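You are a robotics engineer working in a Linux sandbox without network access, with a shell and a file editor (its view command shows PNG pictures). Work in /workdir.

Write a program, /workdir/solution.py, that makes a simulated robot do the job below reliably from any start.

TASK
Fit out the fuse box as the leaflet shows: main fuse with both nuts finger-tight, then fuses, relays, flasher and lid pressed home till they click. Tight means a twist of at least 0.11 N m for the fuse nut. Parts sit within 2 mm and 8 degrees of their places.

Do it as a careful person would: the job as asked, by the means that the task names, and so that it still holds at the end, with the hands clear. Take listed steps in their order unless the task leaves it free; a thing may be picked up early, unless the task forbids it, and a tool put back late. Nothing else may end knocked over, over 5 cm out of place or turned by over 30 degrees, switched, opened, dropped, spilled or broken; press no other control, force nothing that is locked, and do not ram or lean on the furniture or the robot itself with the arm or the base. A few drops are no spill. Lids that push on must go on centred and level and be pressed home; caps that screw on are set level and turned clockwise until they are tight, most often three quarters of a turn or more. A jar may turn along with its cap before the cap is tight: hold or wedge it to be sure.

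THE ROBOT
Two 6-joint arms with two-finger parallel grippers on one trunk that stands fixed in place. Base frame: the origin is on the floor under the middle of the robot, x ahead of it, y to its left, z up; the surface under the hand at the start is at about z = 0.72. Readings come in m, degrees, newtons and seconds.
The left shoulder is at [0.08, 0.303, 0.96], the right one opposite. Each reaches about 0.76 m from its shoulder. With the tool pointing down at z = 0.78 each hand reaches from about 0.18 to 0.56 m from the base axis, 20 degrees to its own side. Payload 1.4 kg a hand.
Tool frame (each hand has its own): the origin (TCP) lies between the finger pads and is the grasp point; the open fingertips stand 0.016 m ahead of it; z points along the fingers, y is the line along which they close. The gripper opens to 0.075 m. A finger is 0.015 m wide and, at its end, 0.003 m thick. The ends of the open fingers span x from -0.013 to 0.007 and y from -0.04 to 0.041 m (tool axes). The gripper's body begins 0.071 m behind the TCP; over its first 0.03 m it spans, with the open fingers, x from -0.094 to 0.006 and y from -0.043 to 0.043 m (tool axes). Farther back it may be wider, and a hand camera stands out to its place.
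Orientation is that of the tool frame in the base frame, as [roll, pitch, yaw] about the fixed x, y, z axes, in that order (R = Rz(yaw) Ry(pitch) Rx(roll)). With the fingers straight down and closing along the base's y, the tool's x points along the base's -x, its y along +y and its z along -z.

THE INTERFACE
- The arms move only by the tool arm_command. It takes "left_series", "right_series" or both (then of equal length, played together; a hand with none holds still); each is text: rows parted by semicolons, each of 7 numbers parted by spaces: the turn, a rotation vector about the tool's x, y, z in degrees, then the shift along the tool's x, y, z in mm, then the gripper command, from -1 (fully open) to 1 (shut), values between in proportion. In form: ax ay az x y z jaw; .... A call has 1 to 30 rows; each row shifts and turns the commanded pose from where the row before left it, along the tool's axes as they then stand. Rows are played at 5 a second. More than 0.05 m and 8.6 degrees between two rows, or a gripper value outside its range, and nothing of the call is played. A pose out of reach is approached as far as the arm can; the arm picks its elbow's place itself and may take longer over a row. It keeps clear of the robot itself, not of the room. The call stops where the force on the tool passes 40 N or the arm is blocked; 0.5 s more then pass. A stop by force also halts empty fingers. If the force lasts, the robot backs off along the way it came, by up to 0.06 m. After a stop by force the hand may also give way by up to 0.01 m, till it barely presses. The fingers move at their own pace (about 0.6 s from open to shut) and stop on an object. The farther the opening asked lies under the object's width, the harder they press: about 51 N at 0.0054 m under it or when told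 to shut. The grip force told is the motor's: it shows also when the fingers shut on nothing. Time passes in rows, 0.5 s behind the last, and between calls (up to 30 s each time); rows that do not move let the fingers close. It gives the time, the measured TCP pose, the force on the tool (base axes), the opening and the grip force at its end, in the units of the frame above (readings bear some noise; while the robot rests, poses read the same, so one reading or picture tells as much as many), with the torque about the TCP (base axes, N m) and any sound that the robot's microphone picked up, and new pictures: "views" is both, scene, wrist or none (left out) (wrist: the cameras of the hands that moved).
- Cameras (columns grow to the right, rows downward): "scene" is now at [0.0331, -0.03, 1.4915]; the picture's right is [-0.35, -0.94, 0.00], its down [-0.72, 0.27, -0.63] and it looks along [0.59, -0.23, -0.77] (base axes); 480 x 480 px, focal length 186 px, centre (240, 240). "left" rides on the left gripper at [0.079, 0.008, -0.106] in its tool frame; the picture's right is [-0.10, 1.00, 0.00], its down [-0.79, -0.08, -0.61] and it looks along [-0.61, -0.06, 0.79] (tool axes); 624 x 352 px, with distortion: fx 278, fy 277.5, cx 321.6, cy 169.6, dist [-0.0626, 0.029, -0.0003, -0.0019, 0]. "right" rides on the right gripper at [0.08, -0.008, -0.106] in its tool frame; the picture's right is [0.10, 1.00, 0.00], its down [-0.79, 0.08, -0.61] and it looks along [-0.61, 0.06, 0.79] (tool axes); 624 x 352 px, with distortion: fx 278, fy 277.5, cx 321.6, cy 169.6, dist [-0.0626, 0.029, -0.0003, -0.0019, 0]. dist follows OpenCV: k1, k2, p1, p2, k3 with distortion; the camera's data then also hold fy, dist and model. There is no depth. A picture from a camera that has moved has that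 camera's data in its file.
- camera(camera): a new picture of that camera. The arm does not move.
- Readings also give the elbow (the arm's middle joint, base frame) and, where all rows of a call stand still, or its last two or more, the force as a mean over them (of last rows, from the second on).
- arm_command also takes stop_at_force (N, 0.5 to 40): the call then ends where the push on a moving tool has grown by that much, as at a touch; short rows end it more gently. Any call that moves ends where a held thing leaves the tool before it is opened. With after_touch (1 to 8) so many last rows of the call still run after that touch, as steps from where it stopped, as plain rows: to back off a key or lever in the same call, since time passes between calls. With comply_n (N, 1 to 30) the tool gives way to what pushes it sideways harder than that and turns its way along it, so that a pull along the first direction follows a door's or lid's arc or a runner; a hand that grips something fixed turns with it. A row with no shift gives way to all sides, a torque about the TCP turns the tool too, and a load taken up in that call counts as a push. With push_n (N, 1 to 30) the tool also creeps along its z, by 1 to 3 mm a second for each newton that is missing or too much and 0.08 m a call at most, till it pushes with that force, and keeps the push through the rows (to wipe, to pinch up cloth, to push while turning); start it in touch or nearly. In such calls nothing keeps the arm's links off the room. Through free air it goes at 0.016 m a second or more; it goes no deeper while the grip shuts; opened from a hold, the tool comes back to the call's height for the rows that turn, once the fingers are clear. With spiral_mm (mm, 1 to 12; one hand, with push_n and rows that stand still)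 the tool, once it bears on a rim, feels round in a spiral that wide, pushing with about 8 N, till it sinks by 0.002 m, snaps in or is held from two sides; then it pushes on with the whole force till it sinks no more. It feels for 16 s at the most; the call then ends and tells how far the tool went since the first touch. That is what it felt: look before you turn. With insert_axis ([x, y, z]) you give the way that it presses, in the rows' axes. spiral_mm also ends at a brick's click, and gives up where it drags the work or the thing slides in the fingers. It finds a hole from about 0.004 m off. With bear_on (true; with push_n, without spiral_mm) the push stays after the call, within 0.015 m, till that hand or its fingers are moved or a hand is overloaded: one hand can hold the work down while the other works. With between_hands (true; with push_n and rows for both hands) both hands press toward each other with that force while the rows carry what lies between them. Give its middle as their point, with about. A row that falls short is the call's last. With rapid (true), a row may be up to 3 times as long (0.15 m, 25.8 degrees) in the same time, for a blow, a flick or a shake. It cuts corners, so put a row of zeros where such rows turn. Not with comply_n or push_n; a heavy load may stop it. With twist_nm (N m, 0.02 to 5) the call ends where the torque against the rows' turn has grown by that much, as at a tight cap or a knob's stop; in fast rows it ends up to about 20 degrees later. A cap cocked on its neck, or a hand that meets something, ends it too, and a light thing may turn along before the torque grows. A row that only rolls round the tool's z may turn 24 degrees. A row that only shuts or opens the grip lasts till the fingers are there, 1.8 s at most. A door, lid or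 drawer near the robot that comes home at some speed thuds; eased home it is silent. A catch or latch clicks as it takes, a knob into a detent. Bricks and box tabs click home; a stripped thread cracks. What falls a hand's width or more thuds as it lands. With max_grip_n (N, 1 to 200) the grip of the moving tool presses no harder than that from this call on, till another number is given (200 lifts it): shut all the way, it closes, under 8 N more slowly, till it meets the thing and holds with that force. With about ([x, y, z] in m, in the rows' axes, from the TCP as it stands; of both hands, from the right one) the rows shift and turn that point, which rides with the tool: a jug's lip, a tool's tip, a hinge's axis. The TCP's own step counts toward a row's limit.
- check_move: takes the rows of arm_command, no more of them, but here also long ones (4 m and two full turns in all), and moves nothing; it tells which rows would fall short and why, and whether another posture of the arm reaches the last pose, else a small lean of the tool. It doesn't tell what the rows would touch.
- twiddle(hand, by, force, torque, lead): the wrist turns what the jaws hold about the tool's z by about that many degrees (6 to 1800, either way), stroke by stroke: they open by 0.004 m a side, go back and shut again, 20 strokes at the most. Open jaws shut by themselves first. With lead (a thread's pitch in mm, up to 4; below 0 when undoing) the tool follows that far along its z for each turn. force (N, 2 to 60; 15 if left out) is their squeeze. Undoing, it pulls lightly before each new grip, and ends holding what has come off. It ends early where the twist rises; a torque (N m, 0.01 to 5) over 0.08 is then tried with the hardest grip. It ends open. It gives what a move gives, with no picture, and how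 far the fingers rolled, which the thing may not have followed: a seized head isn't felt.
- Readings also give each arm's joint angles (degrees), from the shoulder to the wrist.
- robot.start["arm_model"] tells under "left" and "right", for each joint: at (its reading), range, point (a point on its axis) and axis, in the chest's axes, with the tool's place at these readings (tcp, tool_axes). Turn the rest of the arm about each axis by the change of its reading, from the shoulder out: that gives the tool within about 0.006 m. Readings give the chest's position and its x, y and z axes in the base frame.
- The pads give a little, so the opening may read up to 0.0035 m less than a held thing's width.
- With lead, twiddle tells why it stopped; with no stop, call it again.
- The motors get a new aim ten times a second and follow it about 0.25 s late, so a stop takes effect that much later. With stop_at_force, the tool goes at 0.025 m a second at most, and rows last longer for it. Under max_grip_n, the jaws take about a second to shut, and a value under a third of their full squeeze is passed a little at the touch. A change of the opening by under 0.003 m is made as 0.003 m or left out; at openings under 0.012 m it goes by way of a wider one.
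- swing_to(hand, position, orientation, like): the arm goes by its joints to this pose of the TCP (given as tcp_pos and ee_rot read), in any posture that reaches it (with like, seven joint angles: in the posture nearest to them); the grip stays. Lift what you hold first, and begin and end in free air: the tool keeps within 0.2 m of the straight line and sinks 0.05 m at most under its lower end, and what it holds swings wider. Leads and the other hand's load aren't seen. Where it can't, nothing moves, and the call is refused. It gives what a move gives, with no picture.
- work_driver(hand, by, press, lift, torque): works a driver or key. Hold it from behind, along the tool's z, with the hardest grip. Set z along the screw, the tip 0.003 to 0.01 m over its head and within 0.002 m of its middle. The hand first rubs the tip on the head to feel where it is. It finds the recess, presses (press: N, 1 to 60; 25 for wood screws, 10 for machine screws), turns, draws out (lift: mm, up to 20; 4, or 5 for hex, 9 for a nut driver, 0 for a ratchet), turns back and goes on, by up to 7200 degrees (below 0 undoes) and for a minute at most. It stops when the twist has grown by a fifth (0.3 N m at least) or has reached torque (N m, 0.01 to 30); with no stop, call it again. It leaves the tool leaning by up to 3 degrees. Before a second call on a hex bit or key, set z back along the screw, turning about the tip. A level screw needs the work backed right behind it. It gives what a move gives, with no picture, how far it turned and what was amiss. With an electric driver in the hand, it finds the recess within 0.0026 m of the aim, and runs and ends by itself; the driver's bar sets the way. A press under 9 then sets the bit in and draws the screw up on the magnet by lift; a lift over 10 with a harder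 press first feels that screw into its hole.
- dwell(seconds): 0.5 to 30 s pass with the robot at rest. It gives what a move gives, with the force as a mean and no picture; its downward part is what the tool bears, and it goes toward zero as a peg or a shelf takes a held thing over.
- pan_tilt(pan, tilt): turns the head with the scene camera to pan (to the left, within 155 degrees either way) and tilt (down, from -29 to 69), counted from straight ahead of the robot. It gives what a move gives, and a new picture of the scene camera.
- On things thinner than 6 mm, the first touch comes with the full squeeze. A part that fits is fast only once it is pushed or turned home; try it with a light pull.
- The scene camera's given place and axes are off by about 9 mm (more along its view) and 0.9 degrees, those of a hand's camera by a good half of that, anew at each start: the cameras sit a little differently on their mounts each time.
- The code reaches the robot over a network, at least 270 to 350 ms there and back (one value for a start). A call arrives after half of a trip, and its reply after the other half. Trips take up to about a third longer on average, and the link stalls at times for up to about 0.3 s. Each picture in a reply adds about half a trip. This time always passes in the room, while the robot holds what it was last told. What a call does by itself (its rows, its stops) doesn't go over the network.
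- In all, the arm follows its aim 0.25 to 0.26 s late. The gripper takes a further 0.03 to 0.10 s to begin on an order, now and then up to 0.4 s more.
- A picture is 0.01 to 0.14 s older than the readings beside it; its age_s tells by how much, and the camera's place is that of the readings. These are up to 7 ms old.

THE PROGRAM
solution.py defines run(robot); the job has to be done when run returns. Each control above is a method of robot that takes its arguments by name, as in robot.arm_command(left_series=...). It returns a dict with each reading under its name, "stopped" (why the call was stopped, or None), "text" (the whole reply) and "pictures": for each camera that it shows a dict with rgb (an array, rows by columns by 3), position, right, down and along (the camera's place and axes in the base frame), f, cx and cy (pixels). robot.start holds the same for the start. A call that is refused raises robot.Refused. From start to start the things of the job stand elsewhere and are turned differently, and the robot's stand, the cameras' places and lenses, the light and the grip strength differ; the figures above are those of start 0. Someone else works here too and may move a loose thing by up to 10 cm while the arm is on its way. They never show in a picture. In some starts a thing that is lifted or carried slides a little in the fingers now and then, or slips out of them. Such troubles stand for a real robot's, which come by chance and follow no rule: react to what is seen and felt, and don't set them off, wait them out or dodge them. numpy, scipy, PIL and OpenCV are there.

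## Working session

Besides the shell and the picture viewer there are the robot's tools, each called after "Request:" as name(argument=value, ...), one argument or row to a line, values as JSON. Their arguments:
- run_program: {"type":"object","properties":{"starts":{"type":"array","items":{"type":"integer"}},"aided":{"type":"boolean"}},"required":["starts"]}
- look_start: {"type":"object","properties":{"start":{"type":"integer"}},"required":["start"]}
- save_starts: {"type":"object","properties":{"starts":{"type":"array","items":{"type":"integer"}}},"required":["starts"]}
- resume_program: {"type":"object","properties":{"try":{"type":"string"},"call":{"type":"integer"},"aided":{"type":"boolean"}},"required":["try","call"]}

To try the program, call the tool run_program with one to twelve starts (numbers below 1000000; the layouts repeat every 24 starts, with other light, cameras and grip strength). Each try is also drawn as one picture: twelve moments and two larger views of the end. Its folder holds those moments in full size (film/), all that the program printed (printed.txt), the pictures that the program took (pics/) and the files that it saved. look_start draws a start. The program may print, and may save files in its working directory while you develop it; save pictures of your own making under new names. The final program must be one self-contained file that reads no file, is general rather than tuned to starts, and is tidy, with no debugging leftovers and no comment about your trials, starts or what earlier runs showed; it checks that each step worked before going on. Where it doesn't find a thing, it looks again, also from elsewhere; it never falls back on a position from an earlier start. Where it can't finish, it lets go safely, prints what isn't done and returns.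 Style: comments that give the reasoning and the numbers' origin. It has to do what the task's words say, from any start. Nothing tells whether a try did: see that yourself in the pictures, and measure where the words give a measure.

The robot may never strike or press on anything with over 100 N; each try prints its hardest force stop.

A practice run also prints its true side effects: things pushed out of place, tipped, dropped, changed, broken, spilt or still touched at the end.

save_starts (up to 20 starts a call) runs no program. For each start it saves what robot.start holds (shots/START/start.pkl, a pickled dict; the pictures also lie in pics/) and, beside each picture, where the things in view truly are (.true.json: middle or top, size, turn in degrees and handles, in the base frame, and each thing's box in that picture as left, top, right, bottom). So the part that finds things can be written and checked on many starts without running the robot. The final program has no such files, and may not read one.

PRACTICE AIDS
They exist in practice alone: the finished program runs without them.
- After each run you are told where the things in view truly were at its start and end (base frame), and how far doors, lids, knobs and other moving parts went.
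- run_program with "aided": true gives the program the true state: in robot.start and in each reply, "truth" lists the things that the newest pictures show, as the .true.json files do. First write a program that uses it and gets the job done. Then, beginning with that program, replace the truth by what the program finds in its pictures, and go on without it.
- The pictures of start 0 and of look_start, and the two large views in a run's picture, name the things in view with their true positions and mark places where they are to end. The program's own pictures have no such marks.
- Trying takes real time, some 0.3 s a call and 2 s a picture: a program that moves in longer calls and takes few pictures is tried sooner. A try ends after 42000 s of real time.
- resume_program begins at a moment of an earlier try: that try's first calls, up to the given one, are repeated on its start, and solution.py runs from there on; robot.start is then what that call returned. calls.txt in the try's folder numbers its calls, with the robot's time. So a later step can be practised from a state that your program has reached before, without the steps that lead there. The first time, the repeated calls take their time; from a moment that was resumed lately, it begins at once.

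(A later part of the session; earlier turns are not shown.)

```bash
cd /workdir; cat src/s6_find.py src/s7_plan.py
```

```text
# ---------------------------------------------------------------- finding the parts

SEARCH_ORDER = ("lid", "main", "relay", "flasher", "cartridge", "blade", "nut")     # a large part's pins must not pass for a small part


def local_peaks(values, radius, count, least):
    """The rows and columns of the highest local maxima."""
    top = cv2.dilate(values, np.ones((2 * radius + 1,) * 2))
    places = np.argwhere((values == top) & (values > least))
    return places[np.argsort(-values[tuple(places.T)])[:count]]


class Finder(Room):
    def fingers(self):
        return [(Solid(corners / MM, None), hand.tool()) for hand in self.hands for corners in finger_solids(hand.opening)]

    def paint(self, view):
        """Works out the colours of a picture.  Known things that share a part's colour count as unseen."""
        def clear_of(T, *bodies):
            return view.outside([apply(T, fill(cuboid(body.corners.min(0), body.corners.max(0)), 0.05)) for body in bodies], 1)

        lid = self.parts[-1]
        view.free = view.free * clear_of(np.eye(4), PLATE)
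        if self.leaflet is not None:
            view.free = view.free * clear_of(self.leaflet, LEAFLET)
        case, block = clear_of(self.box, CASE, *BOLTS, *POSTS), clear_of(self.box, BLOCK)
        bench = 1 - clear_of(self.box, brick((-280, -500, -29), (190, 300, -28), None))
        classify(view, bench * view.free * case * block > 0, clear_of(self.box, FLANGES) == 0)
        haze = 1 if lid.T is None else clear_of(lid.T, lid.kind.bulk.solids[1])
        for colour, seen in ("dark", case * block), ("neutral", case * haze), ("warm", block):
            view.colours[colour][seen == 0] = 128

    def level(self, points):
        """Height of whatever lies under the points, loose things aside."""
        flat, height = apply(inv(self.box), points)[..., :2], np.full(np.shape(points)[:-1], self.bench)
        for body in FLANGES, CASE, BLOCK:
            low, high = body.corners.min(0), body.corners.max(0)
            height[((flat > low[:2]) & (flat < high[:2])).all(-1)] = self.box[2, 3] + high[2]
        return height

    def showing(self, views, point, size, count=3):
        """The views that show a thing of this size at `point` best: whole, near and steep."""
        spots, ranked = point + cuboid((-size, -size, 0), (size, size, size / 2)) * 1.3, []
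        for view in views:
            ray, share = view.centre - point, view.sample(view.project(spots)[None], view.free).mean()
            hidden = any(body.hides(apply(inv(self.box), point[None]), apply(inv(self.box), view.centre))[0] for body in (CASE, BLOCK))
            if ray @ view.T[:3, 2] < 0 and share > 0.7 and not hidden:
                ranked.append((ray @ ray / ray[2] / share ** 4, view))
        ranked.sort(key=lambda item: item[0])
        return [view for rank, view in ranked[:count] if rank < 2.5 * ranked[0][0]]

    def find_leaflet(self, views):
        """The leaflet's foot is a long white strip."""
        for view in views:
            self.paint(view)
        cell = 2 * MM
        xs, ys = np.arange(0.1, 0.34, cell), np.arange(-0.4, 0.5, cell)
        paper = evidence(views, apply(self.box, grid(xs, ys, -BOX_HEIGHT)), ["neutral"])[0]

        def draw(yaw):
            x, y, _ = np.moveaxis(apply(turn(z=-yaw), grid(np.arange(-30, 31) * cell, np.arange(-125, 126) * cell)), -1, 0)
            return np.where((x > 0) & (np.abs(y) < 0.21), 1, -1).astype(np.float32) * (np.abs(x) < 0.016) * (np.abs(y) < 0.245)

        _, yaw, row, column = best_matches(paper, draw, np.arange(-10, 10.1, 0.5) * DEG)[0]
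        self.leaflet = self.box @ shift(xs[row], ys[column], -BOX_HEIGHT) @ turn(z=yaw) @ LEAFLET_LEAN

    def fit_resting(self, kind, up, point, views):
        """The pose near `point` at which a part that lies with `up` upward best explains the views."""
        score = functools.partial(agreement, kind.shape, views=views)
        x, y, yaw = combinations(point[0] + np.array([-3, 3]) * MM, point[1] + np.array([-3, 3]) * MM, np.arange(0, 360, 15) * DEG)
        T = evolve(score, kind.resting(up, x, y, yaw, self.level(point)), np.array([2, 2, 0, 0, 0, 8]) * U6)
        around = self.level(point + cuboid((-1, -1, 0), (1, 1, 0)) * kind.shape.high.max() * 1.3) - self.bench
        if ((around > 1 * MM) & (around < 20 * MM)).any():        # it may lean on a flange, or stand in a slot of the block
            return self.sharpen(kind, evolve(score, T[None], np.array([1.5, 1.5, 3, 10, 10, 5]) * U6, 7), views, [2, 2, 2, 8, 8, 8])
        return self.sharpen(kind, T, views, [2, 2, 0.1, 0.1, 0.1, 8])

    def sharpen(self, kind, T, views, spread):
        """Draws the pose onto the edges; returns how well it then fits, and the pose."""
        sharp, _ = fit_edges(kind.bulk, T, views, spread * U6, reach=6 if kind.name == "lid" else 3)
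        before, after = overlap(kind.shape, T, views), overlap(kind.shape, sharp, views)
        return (after, sharp) if after > before - 0.12 else (before, T)

    def candidates(self, kind, views, points, plane, any_face):
        """Scores and poses of the likeliest parts of a kind; `plane` is the evidence of its colour at `points`."""
        width = np.prod(kind.half) ** (1 / 3) / np.linalg.norm(points[1, 0] - points[0, 0])
        blobs = cv2.GaussianBlur(plane.clip(0), (0, 0), 0.6 * width) - cv2.GaussianBlur(plane.clip(0), (0, 0), 1.5 * width)
        options = []
        for row, column in local_peaks(blobs, int(1.5 * width), 9 if kind.colour in ("neutral", "dark") else 5, 0.08):
            seen = self.showing(views, points[row, column], kind.half.max())
            if seen and not self.occupied(points[row, column]):
                fits = [self.fit_resting(kind, kind.ups[0], points[row, column], seen)]
                if 0.2 < fits[0][0] < 0.6 and kind.colour not in ("neutral", "dark") or any_face:
                    fits += [(score - 0.1, T) for up in kind.ups[1:] for score, T in [self.fit_resting(kind, up, points[row, column], seen)]]
                options.append(max(fits, key=lambda fit: fit[0]))
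        return options

    def occupied(self, point):
        return any(np.all(np.abs(apply(inv(S), point)) < half + 3 * MM) for part in self.parts if part.T is not None
                   for body in part.kind.bulk.solids for S, half in [bounds(body, part.T)])

    def detect(self, views, any_face=False):
        """Places those parts that are missing and that the views show."""
        for view in views:
            self.paint(view)
        ground = apply(self.box, grid(np.arange(-0.32, 0.32, 2 * MM), np.arange(-0.56, 0.56, 2 * MM)))
        ground[..., 2] = self.level(ground)
        for name in SEARCH_ORDER:
            kinds = list(dict.fromkeys(part.kind for part in self.parts if part.T is None and part.kind.name == name))
            if not kinds:
                continue
            points = ground + (0, 0, kinds[0].resting(kinds[0].ups[0], 0, 0, 0.0, 0)[2, 3] + 1 * MM)
            planes = evidence(views, points, [kind.colour for kind in kinds])
            options = [(*option, kind) for kind, plane in zip(kinds, planes) for option in self.candidates(kind, views, points, plane, any_face)]
            for score, T, kind in sorted(options, key=lambda option: -option[0]):
                part = next((part for part in self.parts if part.T is None and part.kind is kind), None)
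                log('cand', kind.colour, name, '%.2f' % score, apply(inv(self.box), T[:3, 3]) / MM, part is not None and not self.occupied(T[:3, 3]))  #DBG
                if part is not None and score > 0.3 and not self.occupied(T[:3, 3]):
                    part.T, part.score = T, score
            if name == "lid":
                for view in views:
                    self.paint(view)

    def survey(self, step=0.0):
        """Views of the whole bench around the box; `step` shifts them."""
        places = [(x, y) for x in (-0.22, -0.11, 0.0, 0.1, 0.19) for y in (0.27, 0.1, -0.07, -0.24, -0.41)] + [(-0.08, 0.44), (0.1, 0.44)]
        return self.pictures([(apply(self.box, (x - step / 2, y + step, -BOX_HEIGHT)), -UP) for x, y in places], 0.26)

    def close_looks(self, parts):
        """Near views of parts; of those with print on their head, from that side."""
        ways = [unit(-UP - 0.8 * part.T[:3, 2] * (part.kind.name in ("relay", "flasher", "cartridge"))) for part in parts]
        return self.pictures([(part.T[:3, 3], way) for part, way in zip(parts, ways)], 0.17)

    def box_in(self, view):
        """The box's pose as a picture has it."""
        covers = [(part.kind, part.T) for part in self.parts if part.fitted]
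        if view.hand.load is not None:
            covers.append((view.hand.load.kind, view.tool @ view.hand.grip))
        box = sight_box(view, self.box, [apply(inv(self.box) @ T, body.corners) for kind, T in covers for body in kind.shape.solids])
        if box is None: log('no box')  #DBG
        return self.box if box is None else box


# ---------------------------------------------------------------- planning
# Most parts lie on their side, and no one grip both lifts them and fits them.  So one hand picks the
# part with its head sticking out, and the other takes it by the head.  A part that lies badly for
# this is first moved to a better place.

def backed(T, distance):
    """Tool poses drawn back, half upward and half along the fingers."""
    way = UP - T[..., :3, 2]
    return poses(T[..., :3, 3] + distance * way / np.linalg.norm(way, axis=-1, keepdims=True), T[..., :3, :3])


def strain(hand, q):
    """A cost for postures near the joints' limits or with a straight elbow; NaN when out of reach."""
    margin = np.minimum(q - hand.limits[:, 0], hand.limits[:, 1] - q).min(-1)
    return np.clip(1 - margin / (20 * DEG), 0, None) + 2 * np.clip(1 - (q[..., 2] - STRETCHED) / (35 * DEG), 0, None)


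def gripper_gap(A, a, B, b):
    """The room between two grippers at the poses A and B with the openings a and b, fingertips aside."""
    (ours, our_radii), (theirs, their_radii) = gripper_points(round(a, 3)), gripper_points(round(b, 3))
    ours, our_radii = apply(inv(B) @ A, ours[our_radii > 0]), our_radii[our_radii > 0]
    return min((cKDTree(theirs[their_radii == r]).query(ours, distance_upper_bound=0.15)[0] - our_radii).min() - r
               for r in np.unique(their_radii)[1:])


@functools.lru_cache(maxsize=1)
def meeting_places():
    """Random poses low over the bench between the arms, among which a handover is sought."""
    places = np.random.default_rng(0).uniform([0.26, -0.12, 0.79], [0.40, 0.12, 0.89], (20000, 3))
    return poses(places, Rotation.random(len(places), random_state=0).as_matrix())


class Planner(Finder):
    def seating(self, hand, part, G, width):
        """The best of the part's equal seats for a hand that holds it by G: cost, pose in the box frame."""
        seats = part.seat @ part.kind.turns
        lift = shift(z=part.kind.entry * (part.kind.name == "nut"))      # a nut is gripped anew as it goes down
        T = self.box @ seats @ G
        cost = strain(hand, hand.postures(T, STRETCHED + 6 * DEG)) + strain(hand, hand.postures(shift(z=part.kind.entry + 0.012) @ T, STRETCHED))
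        cost += 0.3 * (1 + T[:, :3, 0] @ self.box[:3, 0])        # from the front the camera sees most marks
        for k in np.argsort(cost)[:(cost < 9).sum()]:
            if self.room(hand, lift @ T[k], width + 4 * MM, [part])[0] > 1.0 * MM:
                return cost[k], seats[k]
        return np.inf, None

    def fitting_grips(self, part):
        """The hands and grips that can fit the part, best first."""
        options = [(self.seating(hand, part, grip.G, grip.width)[0] + abs(grip.lean) / (25 * DEG) + (grip.width > 20 * MM) * 0.5, hand, grip)
                   for hand in self.hands for grip in part.kind.top_grips]
        options.sort(key=lambda option: option[0])
        return [option for option in options if option[0] < min(options[0][0] + 2.0, np.inf)]

    def ways(self, part, up, fitting):
        """The hands and grips that can start the part to its seat when it lies with `up` upward."""
        if up[2] > 0.5:
            return fitting
        ways = []
        for grip in part.kind.side_grips(up) if up[2] > -0.5 and not part.kind.flat else ():
            for hand in self.hands:
                costs = (cost for cost, taker, top in fitting
                         if taker is not hand and gripper_gap(grip.G, grip.width + 0.012, top.G, top.width + 0.01) > 8 * MM)
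                ways += [(cost + abs(grip.lean) / (40 * DEG), hand, grip) for cost in itertools.islice(costs, 1)]
        return ways

    def grasp_cost(self, hand, part, T, grip, elbow=BENT):
        """Cost of closing the fingers at the pose T, and the opening to come with."""
        cost = strain(hand, hand.postures(T, elbow)) + 0 * strain(hand, hand.postures(backed(T, 0.035), STRETCHED))
        if cost < 9:
            way = np.array([backed(T, d) for d in (1.5 * MM, 8 * MM, 20 * MM, 35 * MM)])
            for k, spare in enumerate((16 * MM, 10 * MM, 6 * MM)):
                opening = min(grip.width + spare, FULL_OPENING)
                room = self.room(hand, way, opening, [part] if part.kind.name != "lid" else [], floor=False).min()
                if room > 0.5 * MM and self.room(hand, way[0], opening, [part])[0] > 0:
                    return cost + 0.5 * k + np.clip(1.5 - room / (2 * MM), 0, None), opening
        return np.inf, None

    def direct(self, part, fitting):
        """A hand, grip and opening with which the part can go from where it lies to its seat."""
        options = [(cost + extra, hand, grip, opening) for cost, hand, grip in self.ways(part, part.kind.up(part.T), fitting)
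                   for extra, opening in [self.grasp_cost(hand, part, part.T @ grip.G, grip)] if extra < 2.5]
        return min(options, key=lambda option: option[0])[1:] if options else None

    def fetches(self, part):
        """Hands, grips, twists and openings that can lift the part, best first.  Where no grip is in
        reach, the fingers come twisted against the part and turn it as they close."""
        up, options = part.kind.up(part.T), []
        for twists in ([0], [-12, 12], [-25, 25], [-38, 38]):
            for hand, grip, twist in itertools.product(self.hands, part.kind.any_grips(up), np.array(twists) * DEG):
                T = part.T @ pose(R=rot(up * twist)) @ grip.G
                extra, opening = self.grasp_cost(hand, part, T, grip, STRETCHED)
                if extra < 9:
                    cost = extra + abs(grip.lean) / (30 * DEG) + 3 * (1 - grip.depth / part.kind.deepest(up)) + 0.7 * abs(grip.G[2, 1])
                    options.append((cost + abs(twist) / (15 * DEG), hand, grip, twist, opening))
            if options:
                return sorted(options, key=lambda option: option[0])
        return []

    def free_places(self, part):
        """Places on the bench with room for the part and the fingers, and a cost for each."""
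        places = grid(np.arange(0.22, 0.56, 0.02), np.arange(-0.34, 0.35, 0.02), self.bench).reshape(-1, 3)
        radius = np.linalg.norm(part.kind.bulk.corners[:, :2], axis=1).max() if part.kind.flat else part.kind.shape.high[2] * 2
        solids = self.solids([part])
        room = np.min([np.linalg.norm(np.clip(np.abs(apply(inv(S), places + (0, 0, 0.004))) - half, 0, None), axis=1) for S, half in solids], 0) - radius
        cost = np.clip(1 - room / 0.04, 0, None) * 2 + np.linalg.norm(places[:, :2] - (0.3, 0), axis=1) * 3
        keep = np.flatnonzero(room > (-0.03 if part.kind.name == "lid" else 0.008))
        keep = keep[np.argsort(cost[keep])[:70]]
        return places[keep], cost[keep]

    def staging(self, part, hand, G, fitting):
        """Where a hand that holds the part by G best lays it down: cost and pose.

        Best is a pose from which it can go to its seat.  A part that lies on a wrong face is laid
        on a better one if the grip allows.
        """
        kind, (places, crowded) = part.kind, self.free_places(part)
        k, yaw = combinations(np.arange(len(places)), np.arange(0, 360, 15) * DEG)
        now, options = kind.up(part.T), []
        for up in [now] + [np.cross(G[:3, 1], now).round(6) * sign for sign in (1, -1)]:
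            if G[:3, 2] @ up > -0.6 or kind.up(pose(R=np.array([up] * 3))) @ up < 0.99:
                continue
            P = kind.resting(up, places[k, 0], places[k, 1], yaw, self.bench)
            cost = crowded[k] + strain(hand, hand.postures(P @ G, STRETCHED + 8 * DEG)) + 2.0 * (up @ now < 0.9)
            P, cost = P[cost < 9], cost[cost < 9]
            stuck = 8.0 - 3 * (up[2] if kind.flat else -abs(up[2])) + 8 * np.linalg.norm(P[:, :2, 3] - (0.3, 0), axis=1)
            options += [(c, T, None) for c, T in zip(cost + stuck, P)]
            for way in self.ways(part, up, fitting)[:12]:
                total = cost + way[0] - fitting[0][0] + 2 * strain(way[1], way[1].postures(P @ way[2].G))
                options += [(total[i], P[i], way) for i in np.argsort(total)[:40] if total[i] < 20]
        options.sort(key=lambda option: option[0])
        for cost, P, way in options[:150]:
            if self.can_lay(part, hand, P, G) and (way is None or self.grasp_cost(way[1], part, P @ way[2].G, way[2])[0] < 1.5):
                return cost, P
        return np.inf, None

    def can_lay(self, part, hand, P, G):
        skin = part.kind.bulk.edges[0].astype(np.float32)
        opening = np.ptp(part.kind.body.corners @ G[:3, 1]) + 0.012
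        return (clearances(P[None], skin, np.zeros(len(skin), np.float32), self.solids([part]))[0] > 8 * MM
                and self.room(hand, shift(z=1.5 * MM) @ P @ G, opening, [part])[0] > 0
                and self.room(hand, P @ G, opening, [part], floor=False)[0] > 5 * MM
                and not np.isnan(hand.postures(shift(z=0.03) @ P @ G, STRETCHED)[0]))

    def meeting(self, giver, taker, fitting):
        """A pose in the air for the part that `giver` holds, and the grip by which `taker` takes it."""
        A, best = inv(giver.grip), (np.inf, None, None)
        places = meeting_places()
        cost = strain(giver, giver.postures(places @ A)) + 3 * (places[:, 2, 3] - 0.79)
        places, cost = places[cost < 9], cost[cost < 9]
        for extra, hand, grip in fitting:
            if hand is taker and extra < best[0] and gripper_gap(A, giver.opening + 0.012, grip.G, grip.width + 0.01) > 6 * MM:
                away = grip.G @ shift(z=-0.05)
                total = extra + cost + strain(taker, taker.postures(places @ grip.G)) + 0.5 * strain(taker, taker.postures(places @ away, STRETCHED))
                for k in np.argsort(total)[:30]:
                    if total[k] < best[0] and min(self.room(giver, places[k] @ np.array([A, A @ shift(z=-0.05)])).min(),
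                                                  self.room(taker, places[k] @ np.array([grip.G, away]), 0.04).min()) > 0.02:
                        best = total[k], places[k], grip
        return best[1:]
```

```bash
cd /workdir; cat src/s8_work.py src/dbg.py dev/x1.py dev/e9.py dev/e10.py; cat tools/build tools/cp tools/shots tools/tfind.py tools/smos.py tools/truth.py
```

```text
# ---------------------------------------------------------------- the work

class Fitter(Planner):
    def shut(self, hand, width):
        """Closes the fingers; the pads give by up to 3.5 mm."""
        hand.jaw = 1.0
        hand.play([hand.command] * 3)
        log('shut', hand.side, hand.opening, width)  #DBG
        return width - 3.5 * MM < hand.opening < width + 1.5 * MM

    def lower(self, hand, T, within=0.5 * MM):
        """Brings the fingers down until they or their load touch, at about the pose T."""
        way = hand.lever((0, 0, TIP))[1]
        hand.settle(pose(way / way[2] * 2 * MM) @ T, within=within, scale=(1, 1, 0.5))
        hand.dip(2.0)

    def pick(self, hand, part, grip, opening, twist=0.0):
        def goal():
            return part.T @ pose(R=rot(grip.up * twist)) @ grip.G

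        log('PICK', part.name, hand.side, grip.up, grip.G[:3, 1], '%.0f %.0f' % (grip.lean / DEG, twist / DEG), grip.depth, opening)  #DBG
        hand.set_opening(opening)
        self.travel(hand, hand.solve(backed(goal(), 0.035)))
        self.locate(part, [self.look(hand)])
        hand.go(backed(goal(), 8 * MM))
        hand.settle(backed(goal(), 8 * MM), within=1.5 * MM)
        self.locate(part, [self.look(hand)])
        if grip.touch:
            self.lower(hand, goal())
        else:
            hand.settle(goal(), scale=(1, 1, 0.7))
        held = self.shut(hand, grip.width)
        grasp = inv(hand.tool()) @ part.T @ pose(R=rot(grip.up * twist))
        hand.go(backed(hand.tool(), 0.04))
        if not held:
            raise Trouble("the fingers missed the " + part.name)
        hand.load, hand.grip = part, inv(grip.G)
        hand.grip[0, 3] = grasp[0, 3]
        if not grip.touch: hand.grip[2, 3] = grasp[2, 3]
        self.in_hand(hand, [self.look(hand)], [1.5, 0.3, 0.6, 1, 2, 1])

    def lay(self, hand, P):
        part, T = hand.load, P @ inv(hand.grip)
        log('LAY', part.name, P[:3, 3], part.kind.up(P))  #DBG
        self.travel(hand, hand.solve(shift(z=0.03) @ T))
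        hand.go(shift(z=4 * MM) @ T)
        self.lower(hand, T, 1.2 * MM)
        part.T = hand.tool() @ hand.grip
        hand.set_opening(hand.opening + 0.012)
        hand.load = None
        hand.go(backed(hand.tool(), 0.035))

    def hand_over(self, giver, fitting):
        taker, part = self.other(giver), giver.load
        P, grip = self.meeting(giver, taker, fitting)
        if P is None:
            raise Trouble("no handover was found for the " + part.name)
        log('MEET', P[:3, 3], (P @ inv(giver.grip))[:3, 2], (P @ grip.G)[:3, 2], grip.G[:3, 1], grip.lean / DEG)  #DBG
        self.travel(giver, giver.solve(P @ inv(giver.grip)))
        taker.set_opening(grip.width + 0.01)
        P = giver.tool() @ giver.grip
        self.travel(taker, taker.solve(P @ grip.G @ shift(z=-0.05)), alone=False)
        taker.go(P @ grip.G @ shift(z=-0.02))
        taker.settle(P @ grip.G @ shift(z=-0.02), within=1.5 * MM)
        view = self.look(taker)
        Q, con = fit_edges(part.kind.shape, P, [view], np.array([2, 2, 2, 1, 1, 1]) * U6, covers=self.fingers(), reach=4)
        log('seen by taker', (Q - P)[:3, 3] @ taker.tool()[:3, :3] / MM, '%.2f' % con); shot(view, [(part.kind.shape, Q)], 'pre')  #DBG
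        taker.go(Q @ grip.G @ shift(z=-3 * MM))
        taker.settle(Q @ grip.G)
        if not self.shut(taker, grip.width):
            raise Trouble("the %s hand missed the %s" % (taker.side, part.name))
        giver.set_opening(giver.opening + 0.012)
        taker.play([taker.command])
        taker.load, taker.grip, giver.load = part, inv(grip.G), None
        taker.grip[[0, 2], 3] = (inv(taker.tool()) @ Q)[[0, 2], 3]
        giver.go(giver.tool() @ shift(z=-0.025))
        giver.set_opening(0.06)
        views = self.look(taker), giver.view()
        self.in_hand(taker, views, [1.5, 0.3, 1.5, 1, 3, 1])
        giver.go(giver.tool() @ shift(z=-0.025))

    def bring(self, part):
        """Gets the part into a hand that can fit it."""
        fitting = self.fitting_grips(part)
        for _ in range(4):
            way = self.direct(part, fitting)
            if way is not None:
                hand, grip, opening = way
                self.pick(hand, part, grip, opening)
                if grip.up[2] > 0.5:
                    return hand
                self.hand_over(hand, fitting)
                return self.other(hand)
            options = []
            for hand in self.hands:
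                for cost, _, grip, twist, opening in [option for option in self.fetches(part) if option[1] is hand][:4]:
                    options.append((cost + self.staging(part, hand, grip.G, fitting)[0], hand, grip, opening, twist))
            _, hand, grip, opening, twist = min(options, key=lambda option: option[0])
            self.pick(hand, part, grip, opening, twist)
            self.lay(hand, self.staging(part, hand, grip.G, fitting)[1])
        raise Trouble("the %s could not be brought to its seat" % part.name)

    def offset(self, hand, seat, view):
        """Where the held part is in a picture of the box, against its seat."""
        return inv(self.box_in(view) @ seat) @ view.tool @ hand.grip

    def aim(self, hand, seat, dx=0.0, dy=0.0):
        """Steers the held part by the box's marks to just above its seat, and lowers it until it touches."""
        kind = hand.load.kind
        point = apply(hand.grip, (0, 0, kind.bulk.low[2]))
        way = hand.lever(point)[1]
        above = shift(dx, dy, kind.entry) @ seat @ inv(hand.grip)
        hand.go(shift(z=4 * MM) @ self.box @ above, learn=False)
        hand.settle(lambda view: pose(way / way[2] * 2 * MM) @ self.box_in(view) @ above, point, scale=(1, 1, 0.5))
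        log('aimed', self.told(hand, seat))  #DBG
        hand.dip(3.0)
        log('dipped', self.told(hand, seat), hand.force)  #DBG

    def told(self, hand, seat):  #DBG
        v = hand.view(hand.reply['pictures'][hand.side]) if hand.side in hand.reply.get('pictures', {}) else hand.view(); P = self.offset(hand, seat, v); low = np.array([0, 0, hand.load.kind.bulk.low[2]])  #DBG
        return np.r_[apply(P, low) - low, rotvec(P[:3, :3])] / U6  #DBG
import pickle as _pk, os as _os, time as _time, sys as _sys  #DBG
np.set_printoptions(precision=2, suppress=True, linewidth=220)  #DBG
_D = dict(n=0, calls=0, f=None, t=None, t0=_time.time(), on=_os.path.exists('.link'), sim=0)  #DBG
def log(*a):  #DBG
    if not _D['on']: return print(*a) if _os.environ.get('V') else None  #DBG
    if _D['f'] is None: _D['f'] = open('log.txt', 'w')  #DBG
    print('[%d %d %.0f]' % (_D['calls'], _D['n'], _D['sim']), *a, file=_D['f'], flush=True)  #DBG
def trace(h, r):  #DBG
    if not _D['on']: return  #DBG
    if _D['t'] is None: _D['t'] = open('trace.txt', 'w')  #DBG
    _D['calls'] += 1; _D['sim'] = r['time']; _D['truth'] = r.get('truth')  #DBG
    extra = [l for l in r['text'].splitlines() if not l.startswith(('left_', 'right_', 'time', 'chest', 'head')) and 'joints allow' not in l]  #DBG
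    print(_D['calls'], r['time'], '%.0f/%.0f' % (_time.time() - _D['t0'], _time.process_time()), _sys._getframe(2).f_code.co_name, h.side[0], 'tip', apply(h.tool(), (0, 0, TIP)) / MM, 'q', h.q / DEG, 'F', h.force, 'M', h.moment, 'op', h.opening, h.grip_force, r['stopped'] or '', *extra, file=_D['t'], flush=True)  #DBG
def keep_view(v):  #DBG
    if not _D['on']: return  #DBG
    _D['n'] += 1; v.n = _D['n']; d = dict(v.__dict__); d['side'] = d.pop('hand').side if 'hand' in d else 'scene'  #DBG
    d['rgb'] = cv2.imencode('.png', v.rgb)[1]; d['free'] = cv2.imencode('.png', v.free)[1]; d['truth'] = _D.get('truth')  #DBG
    _os.makedirs('v', exist_ok=True); _pk.dump(d, open('v/%04d.pkl' % _D['n'], 'wb'))  #DBG
def load_view(run, n):  #DBG
    v = View.__new__(View); v.__dict__ = _pk.load(open('%s/v/%04d.pkl' % (run, n), 'rb'))  #DBG
    v.rgb = cv2.imdecode(v.rgb, -1); v.free = cv2.imdecode(v.free, -1); return v  #DBG
def draw(v, shapes, centre=None, size=60, zoom=4, text=''):  #DBG
    c = v.project(shapes[0][1][:3, 3] if centre is None else centre)  #DBG
    im = cv2.warpAffine(v.rgb[:, :, ::-1], np.array([[zoom, 0, zoom * (size / 2 - c[0])], [0, zoom, zoom * (size / 2 - c[1])]]), (int(size * zoom),) * 2, flags=cv2.INTER_CUBIC)  #DBG
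    im = np.ascontiguousarray(np.clip(im * float(np.clip(150 / (np.percentile(im, 80) + 1), 1, 2.2)), 0, 255).astype(np.uint8))  #DBG
    for k, (shape, T) in enumerate(shapes):  #DBG
        for p in (v.project(apply(T, visible_edges(shape, T, v, ())[0])) - c + size / 2) * zoom:  #DBG
            cv2.circle(im, tuple(int(x) for x in np.clip(p, -1e4, 1e4) * 8), 6, [(255, 255, 0), (255, 0, 255), (0, 255, 0)][k % 3], -1, cv2.LINE_AA, 3)  #DBG
    cv2.putText(im, text, (3, 13), 0, .42, (0, 255, 255), 1); return im  #DBG
class _P(_pk.Pickler):  #DBG
    def persistent_id(self, o):  #DBG
        if o is _D.get('robot', 0): return 'robot'  #DBG
        if isinstance(o, type) and globals().get(o.__name__) is o and o.__module__ == View.__module__: return 'c' + o.__name__  #DBG
        if isinstance(o, Kind): return 'k' + [k for k, v in KINDS.items() if v is o][0]  #DBG
        if isinstance(o, np.ndarray) and o.ndim > 1 and o.shape[:2] == (352, 624): return 'none'  #DBG
class _U(_pk.Unpickler):  #DBG
    def persistent_load(self, p): return _D.get('robot') if p == 'robot' else None if p == 'none' else KINDS[p[1:]] if p[0] == 'k' else globals()[p[1:]]  #DBG
def checkpoint(obj, name):  #DBG
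    if not _D['on']: return  #DBG
    _D['robot'] = obj.robot; _os.makedirs('cp', exist_ok=True); log('checkpoint', name)  #DBG
    _P(open('cp/%09.1f_%s.pkl' % (_D['sim'], name.replace(' ', '_')), 'wb')).dump(obj)  #DBG
def restore(robot, path=None):  #DBG
    import glob; _D['robot'] = robot  #DBG
    if path is None:  #DBG
        c = glob.glob('/workdir/runs/*_start%s/cp/*.pkl' % _os.getcwd().split('start')[-1])  #DBG
        path = min(sorted(c)[::-1], key=lambda f: round(abs(float(f.split('/')[-1].split('_')[0]) - robot.start['time']), 1))  #DBG
    log('restore', path, robot and robot.start['time']); obj = _U(open(path, 'rb')).load()  #DBG
    for h in obj.hands if robot else (): q = h.q; h.read(robot.start); log('drift', (h.q - q) / DEG)  #DBG
    return obj  #DBG
_S = []  #DBG
def shot(v, shapes, text='', centre=None, size=None):  #DBG
    if not _D['on']: return  #DBG
    if size is None: size = float(np.clip(2.6 * 278 * (shapes[0][0].high - shapes[0][0].low).max() / np.linalg.norm(shapes[0][1][:3, 3] - v.centre), 60, 400))  #DBG
    _os.makedirs('s', exist_ok=True); _S.append(0)  #DBG
    cv2.imwrite('s/%04d.jpg' % len(_S), cv2.resize(draw(v, shapes, centre, size, 240.01 / size, '%d%s %s' % (v.n, v.hand.side[0], text)), (240, 240)))  #DBG


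# experiment helpers
def from017(robot, s):
    run = '/workdir/runs/017_start%d/' % s
    now = robot.start; robot.start = _pk.load(open(run + 'start.pkl', 'rb'))
    r = Fitter(robot); robot.start = now
    r.box, cal = _pk.load(open(run + 'cal2.pkl', 'rb')); r.surveyed = True
    for h in r.hands:
        h.set_errors(cal[h.side]); h.sightings = [None] * 12
        if 'left_tcp_pos' in now and hasattr(robot, 'arm_command'): h.read(now); h.rebase()
    seed(r, s)
    return r

def seed(r, s):
    import json, glob
    T = []
    for f in glob.glob('/workdir/shots/%d/pics/*.true.json' % s) + glob.glob('/workdir/dev/extra%d.json' % s): T += [t for t in json.load(open(f))['things'] if not any(u['centre'] == t['centre'] for u in T)]
    names = {'main fuse': 'main', 'fuse nut': 'nut', 'ten amp fuse': '10 A f', 'fifteen amp fuse': '15 A f', 'twenty amp fuse': '20 A f', 'thirty amp fuse': '30 A f', 'five amp fuse': '5 A f', 'cartridge fuse': 'cartridge', 'flasher unit': 'flasher', 'fuse box lid': 'lid'}
    for t in T:
        key = names.get(t['name'], t['name'])
        ps = [p for p in r.parts if p.T is None and (key in p.name if key[0] != '5' else p.name.startswith(key))]
        if not ps: continue
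        p = ps[0]; k = p.kind
        yaw = t['yaw'] * DEG + {'relay': np.pi, 'main': np.pi / 2, 'cartridge': np.pi / 2, 'lid': np.pi / 2}.get(k.name, 0)
        p.T = k.resting(k.ups[0], *t['centre'][:2], yaw, .72) @ pose(-(k.shape.low + k.shape.high) / 2 * [0, 0, 1 - k.ups[0][2]])

def extra(h): return [l for l in h.reply['text'].splitlines() if not l.startswith(('left_', 'right_', 'time', 'chest', 'head')) and 'joints allow' not in l]

def observe(r, o, h, target, want):
    distance, lean, roll, side = combinations([.15, .18, .22, .26, .3], np.arange(0, 56, 8) * DEG, np.arange(-90, 91, 30) * DEG, np.arange(-30, 31, 15) * DEG)
    T, sight = r.view_poses(o, target, distance, lean, roll, side, 18 * DEG)
    for q in r.first_clear(o, T, lambda q: np.log(distance) - 2 * np.abs(sight @ want), 15 * MM):
        if gripper_gap(o.tool(q), o.opening, h.tool(), h.opening) > .04: return r.travel(o, q, False)

def truth(r, h, name):
    rep = r.robot.camera(camera=h.side)
    for t in rep.get('truth') or []:
        P = apply(inv(r.box), t['centre']) / MM
        if name in t['name'] and abs(P[0]) < 80 and abs(P[1]) < 110: log('   truth', t['name'], P, t['size'], t['yaw'], t['tilt'], t['foot_top_z'])

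def watch(r, h, p, text=''):
    o = r.other(h); shot(o.view(), [(p.kind.bulk, h.tool() @ h.grip if h.load else r.box @ p.seat)], text)
    shot(h.view(), [(p.kind.bulk, h.tool() @ h.grip if h.load else r.box @ p.seat)], text)

def run(robot):
    r = from017(robot, 3)
    for p in r.parts[:2]:
        h = r.bring(p); o = r.other(h)
        checkpoint(r, 'held ' + p.name)
        seat = r.seating(h, p, inv(h.grip), h.opening)[1]; point = apply(h.grip, (0, 0, p.kind.bulk.low[2]))
        r.travel(h, h.solve(shift(z=p.kind.entry + .015) @ r.box @ seat @ inv(h.grip)))
        observe(r, o, h, apply(r.box @ seat, (0, 0, 0)), unit(r.box[:3, 0] - .8 * r.box[:3, 1]))
        r.seat = seat; checkpoint(r, 'above ' + p.name); watch(r, h, p)
        for k in range(4):
            r.aim(h, seat); truth(r, h, 'fuse')
            h.press(shift(z=-.004 if p is r.parts[0] else -.002) @ h.tool(), point, -3 * UP); x = r.told(h, seat); log('F', x, h.force, extra(h)); h.ease(); watch(r, h, p, 'press')
            if x[2] < 14 or p is r.parts[1]: break
            ray = h.grip[:3, 3] - h.eye[:3, 3]; h.grip[:3, 3] += ray * (17 - x[2]) * MM / (h.tool()[2, :3] @ ray); log('ray', h.grip[:3, 3] / MM)
        if p is r.parts[0]:
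            for k in range(3):
                x = r.told(h, seat); h.press(shift(z=-max(0, min(x[2], 8)) * MM) @ h.tool(), point, -3 * UP); log('F', r.told(h, seat), h.force, extra(h)); h.ease()
            truth(r, h, 'fuse')
            h.set_opening(h.opening + 6 * MM); h.load = None; p.fitted = True; p.T = r.box @ seat
            h.go(shift(z=.035) @ h.tool()); watch(r, h, p, 'done'); truth(r, h, 'fuse')
        else:
            checkpoint(r, 'on stud')
            for k in range(4):
                P = h.tool() @ h.grip; A = pose(P[:3, 3])
                h.follow([h.solve(A @ turn(z=-a * DEG) @ inv(A) @ h.tool()) for a in np.arange(4, 21, 4)], False, 3.)
                log('turn', r.told(h, seat), h.force, h.moment, extra(h), h.q / DEG); watch(r, h, p, 'tw'); truth(r, h, 'nut')

def strokes(self, hand, part, height, depth=5 * MM, opening=22 * MM, leans=(0, -10, 10, -20, 20, 30)):
    angles, best = np.arange(0, 540, 5) * DEG, (0, None, None)
    for lean in leans:
        G = Grip(part.kind, Z, Y, lean * DEG, depth).G
        T = self.box @ part.seat @ poses((0, 0, height), Rotation.from_rotvec(np.outer(-angles, Z)).as_matrix()) @ G
        q = hand.postures(T, STRETCHED + 8 * DEG)
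        fine = ~np.isnan(q[:, 0])
        if fine.any():
            fine[fine] = np.minimum(self.room(hand, T[fine], opening, [part]), self.room(hand, T[fine], 14 * MM, [part])) > 0
        ends = np.flatnonzero(np.diff(np.r_[0, fine, 0])).reshape(-1, 2)
        for a, b in ends:
            score = (b - a - 1) * (1 - abs(lean) / 60)
            if score > best[0]: best = score, T[a:b], lean
    return best[1:]

def run(robot):
    r = restore(robot); p = r.parts[1]; h = r.hands[1]; seat = r.seat
    r.parts[0].T = r.box @ r.parts[0].seat @ shift(z=.001)
    height = 1.5 * MM
    for k in range(28, 34):
        h.set_opening(22 * MM)
        T, lean = strokes(r, h, p, height, leans=(0, 10, 20))
        log('stroke', k, len(T) * 5 - 5, lean, h.solve(T[0]) / DEG, h.solve(T[-1]) / DEG)
        up = shift(z=.012)
        a, b = h.solve(up @ h.tool()), h.solve(up @ T[0])
        n = int(abs(a[5] - b[5]) / (7 * DEG)) + 2
        tip = apply(T[0], (0, 0, TIP))
        path = []
        for s in np.linspace(0, 1, n):
            R = h.tool(a + (b - a) * s)[:3, :3]; path.append(h.solve(up @ pose(tip, R) @ shift(z=-TIP)))
        h.follow(path)
        log('back', between(up @ T[0], h.tool()) / U6, h.force)
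        h.settle(shift(z=.007) @ T[0], within=1.5 * MM)
        h.settle(T[0], within=1 * MM); truth(r, h, 'nut')
        shot(h.view(), [(p.kind.bulk, r.box @ p.seat @ shift(z=height))], 'open')
        h.jaw = 1.; h.play([h.command] * 4, max_grip_n=[25, 25, 40, 40, 200, 200][k - 28]); log('op', h.opening, h.grip_force)
        try: h.follow([h.solve(t) for t in T], False, 2., twist_nm=[.3, .3, .2, .3, .2, .3][k - 28])
        except Trouble as e: log(e, extra(h))
        log('fwd', between(T[-1], h.tool()) / U6, h.force, h.moment, h.opening, h.heard, extra(h)); truth(r, h, 'nut')
        v = h.view(); log('tips', (apply(inv(r.box_in(v) @ p.seat) @ v.tool, (0, 0, TIP))) / MM)
        for t in robot.camera(camera=h.side)['truth']:
            if 'nut' in t['name'] and abs(apply(inv(r.box), t['centre'])[0]) < .01: height = t['centre'][2] - .7565
    rep = robot.twiddle(hand=h.side, by=30, force=15, torque=.2, lead=1.25); h.take(rep); log(extra(h)); truth(r, h, 'nut')

def watch(r, h, p, text=''):
    o = r.other(h); shot(o.view(), [(p.kind.bulk, h.tool() @ h.grip if h.load else r.box @ p.seat)], text)
    shot(h.view(), [(p.kind.bulk, h.tool() @ h.grip if h.load else r.box @ p.seat)], text)
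#!/bin/bash
# tools/build [extra.py ...]  -> solution.py (debug);  tools/build final -> stripped
cd /workdir; export LC_ALL=C
if [ "$1" = final ]; then cat $(ls src/s[0-9]*.py | sort) | grep -v '#DBG$' > solution.py
else cat $(ls src/s[0-9]*.py | sort) src/dbg.py > dev/sol.py; cat dev/sol.py "$@" > solution.py; fi
#!/usr/bin/env python3
# cp RUN [pattern] : checkpoints with their call numbers
import sys,glob,os
r=sys.argv[1];run=sorted(glob.glob('/workdir/runs/'+r+('' if 'start' in r else '_*')))[-1]
calls=[(int(l.split()[0]),float(l.split()[1])) for l in open(run+'/calls.txt') if l.split()[0].isdigit()]
for f in sorted(glob.glob(run+'/cp/*'+(sys.argv[2] if len(sys.argv)>2 else '')+'*')):
    t=float(os.path.basename(f).split('_')[0]);print(os.path.basename(run),min(calls,key=lambda c:abs(c[1]-t))[0],os.path.basename(f)[:-4])
#!/usr/bin/env python3
# shots RUN [first [last [cols]]]
import sys,glob,cv2;sys.path.insert(0,'/workdir/tools');from mont import mont
r=sys.argv[1];run=sorted(glob.glob('/workdir/runs/'+r+('' if 'start' in r else '_*')))[-1]
F=sorted(glob.glob(run+'/s/*.jpg'));a=[int(x) for x in sys.argv[2:]]
print(len(F));F=F[a[0] if a else 0:a[1] if len(a)>1 and a[1] else None][:40]
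mont([cv2.imread(f) for f in F],a[2] if len(a)>2 else 8)
import sys;sys.path[:0]=['/workdir/tools','/workdir/dev']
from smos import *
from truth import truth
import time
def finder(s):
    run=R(s if 'start' in s else '017_start'+s); V,box,H=survey_views(run)
    class Rb: start=pickle.load(open(run+'/start.pkl','rb'))
    r=Planner(Rb); r.hands=[H['left'],H['right']]; r.box=box
    for v in V: v.free=v.free.copy()
    return r,V
if __name__=='__main__':
  t=[]
  for s in sys.argv[1:]:
    r,V=finder(s); t0=time.time(); r.find_leaflet(V); t1=time.time(); r.detect(V); t2=time.time()
    print('##',s,'%.1f %.1f'%(t1-t0,t2-t1),'leaf',apply(inv(r.box),r.leaflet[:3,3])[:2]/MM,'%.1f'%(heading((inv(r.box)@r.leaflet)[:3,0])/DEG))
    T=truth(int(s.split('start')[-1])); o=[]
    for p in r.parts:
        if p.T is None: o.append('MISSING '+p.name); t.append(np.zeros((88,88,3),np.uint8)); continue
        c=apply(p.T,(p.kind.bulk.low+p.kind.bulk.high)/2); th=min(T,key=lambda t:np.linalg.norm(t['centre']-c)); d=np.linalg.norm(th['centre']-c)/MM
        if p.score<.6 or 5<d<25: o.append('%s %.2f %s %.0f;'%(p.name,p.score,th['name'] if d<25 else '',d))
        v=(r.showing(V,p.T[:3,3],.01) or V)[0]; size=2.2*278*(p.kind.bulk.high-p.kind.bulk.low).max()/np.linalg.norm(v.centre-c)*(.6 if p.kind.name in('lid','main') else 1)
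        t.append(cv2.resize(draw(v,[(p.kind.bulk,p.T)],c,size,176/size),(88,88),interpolation=cv2.INTER_AREA))
    print(*o)
    pickle.dump((r.leaflet,[p.T for p in r.parts]),open('/workdir/dev/found%s.pkl'%s,'wb'))
  mont(t,18)
# smos.py RUN... : mosaic of the survey in box frame
import sys;sys.path[:0]=['/workdir/dev','/workdir/tools']
from vm import *
import pickle
def survey_views(run):
    out,cal=pickle.load(open(run+'/survey.pkl','rb'));box,cal=pickle.load(open(run+'/cal2.pkl','rb'))
    st=pickle.load(open(run+'/start.pkl','rb'))
    class Rb: start=st
    H={s:Hand(Rb,s) for s in cal}
    for s in cal: H[s].set_errors(cal[s])
    V=[]
    for s in out:
        for n in out[s]:
            v=load_view(run,n);v.hand=H[s];v.tool=H[s].tool(v.q);v.T=v.tool@H[s].eye;V.append(v)
    return V,box,H
def mosaic(V,box,cell=1e-3,z=-0.028,xr=(0.36,-0.34),yr=(0.48,-0.52)):
    xs=np.arange(*xr,-cell);ys=np.arange(*yr,-cell);P=apply(box,grid(xs,ys,z))
    best=np.zeros(P.shape[:2]);im=np.zeros(P.shape,np.uint8)
    for v in V:
        uv=v.project(P);d=P-v.centre;r=np.linalg.norm(d,axis=2)
        w=v.sample(uv,v.free)*(-d[...,2]/r)**2/r*((d@v.T[:3,2])>0.5*r)
        m=w>best;im[m]=v.sample(uv)[m];best[m]=w[m]
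    return im[:,:,::-1].copy()
if __name__=='__main__':
    t=[]
    for r in sys.argv[2:]:
        V,box,H=survey_views(R(r));im=mosaic(V,box,float(sys.argv[1])*MM);cv2.putText(im,r+' %d'%len(V),(3,14),0,.5,(0,255,255),1);t.append(im)
    mont(t,2)
import json,glob,numpy as np
def truth(s):
    out=[]
    for f in glob.glob(f'/workdir/shots/{s%24}/pics/*.true.json'):
        for t in json.load(open(f))['things']:
            if not any(u['name']==t['name'] and u['centre']==t['centre'] for u in out):out.append(t)
    return out
JOB=('fuse','relay','flasher')
if __name__=='__main__':
    for s in range(24):
        T=[t for t in truth(s) if any(k in t['name'] for k in JOB) and t['name']!='fuse block']
        d=[min(np.hypot(t['centre'][0]-.06,t['centre'][1]-y) for y in(.3,-.3)) for t in T]
        print(s,len(T),'min %.2f'%min(d),*['%s %.3f;'%(t['name'].replace(' amp fuse','').replace('fuse box ',''),x) for t,x in zip(T,d) if x>.63])
```

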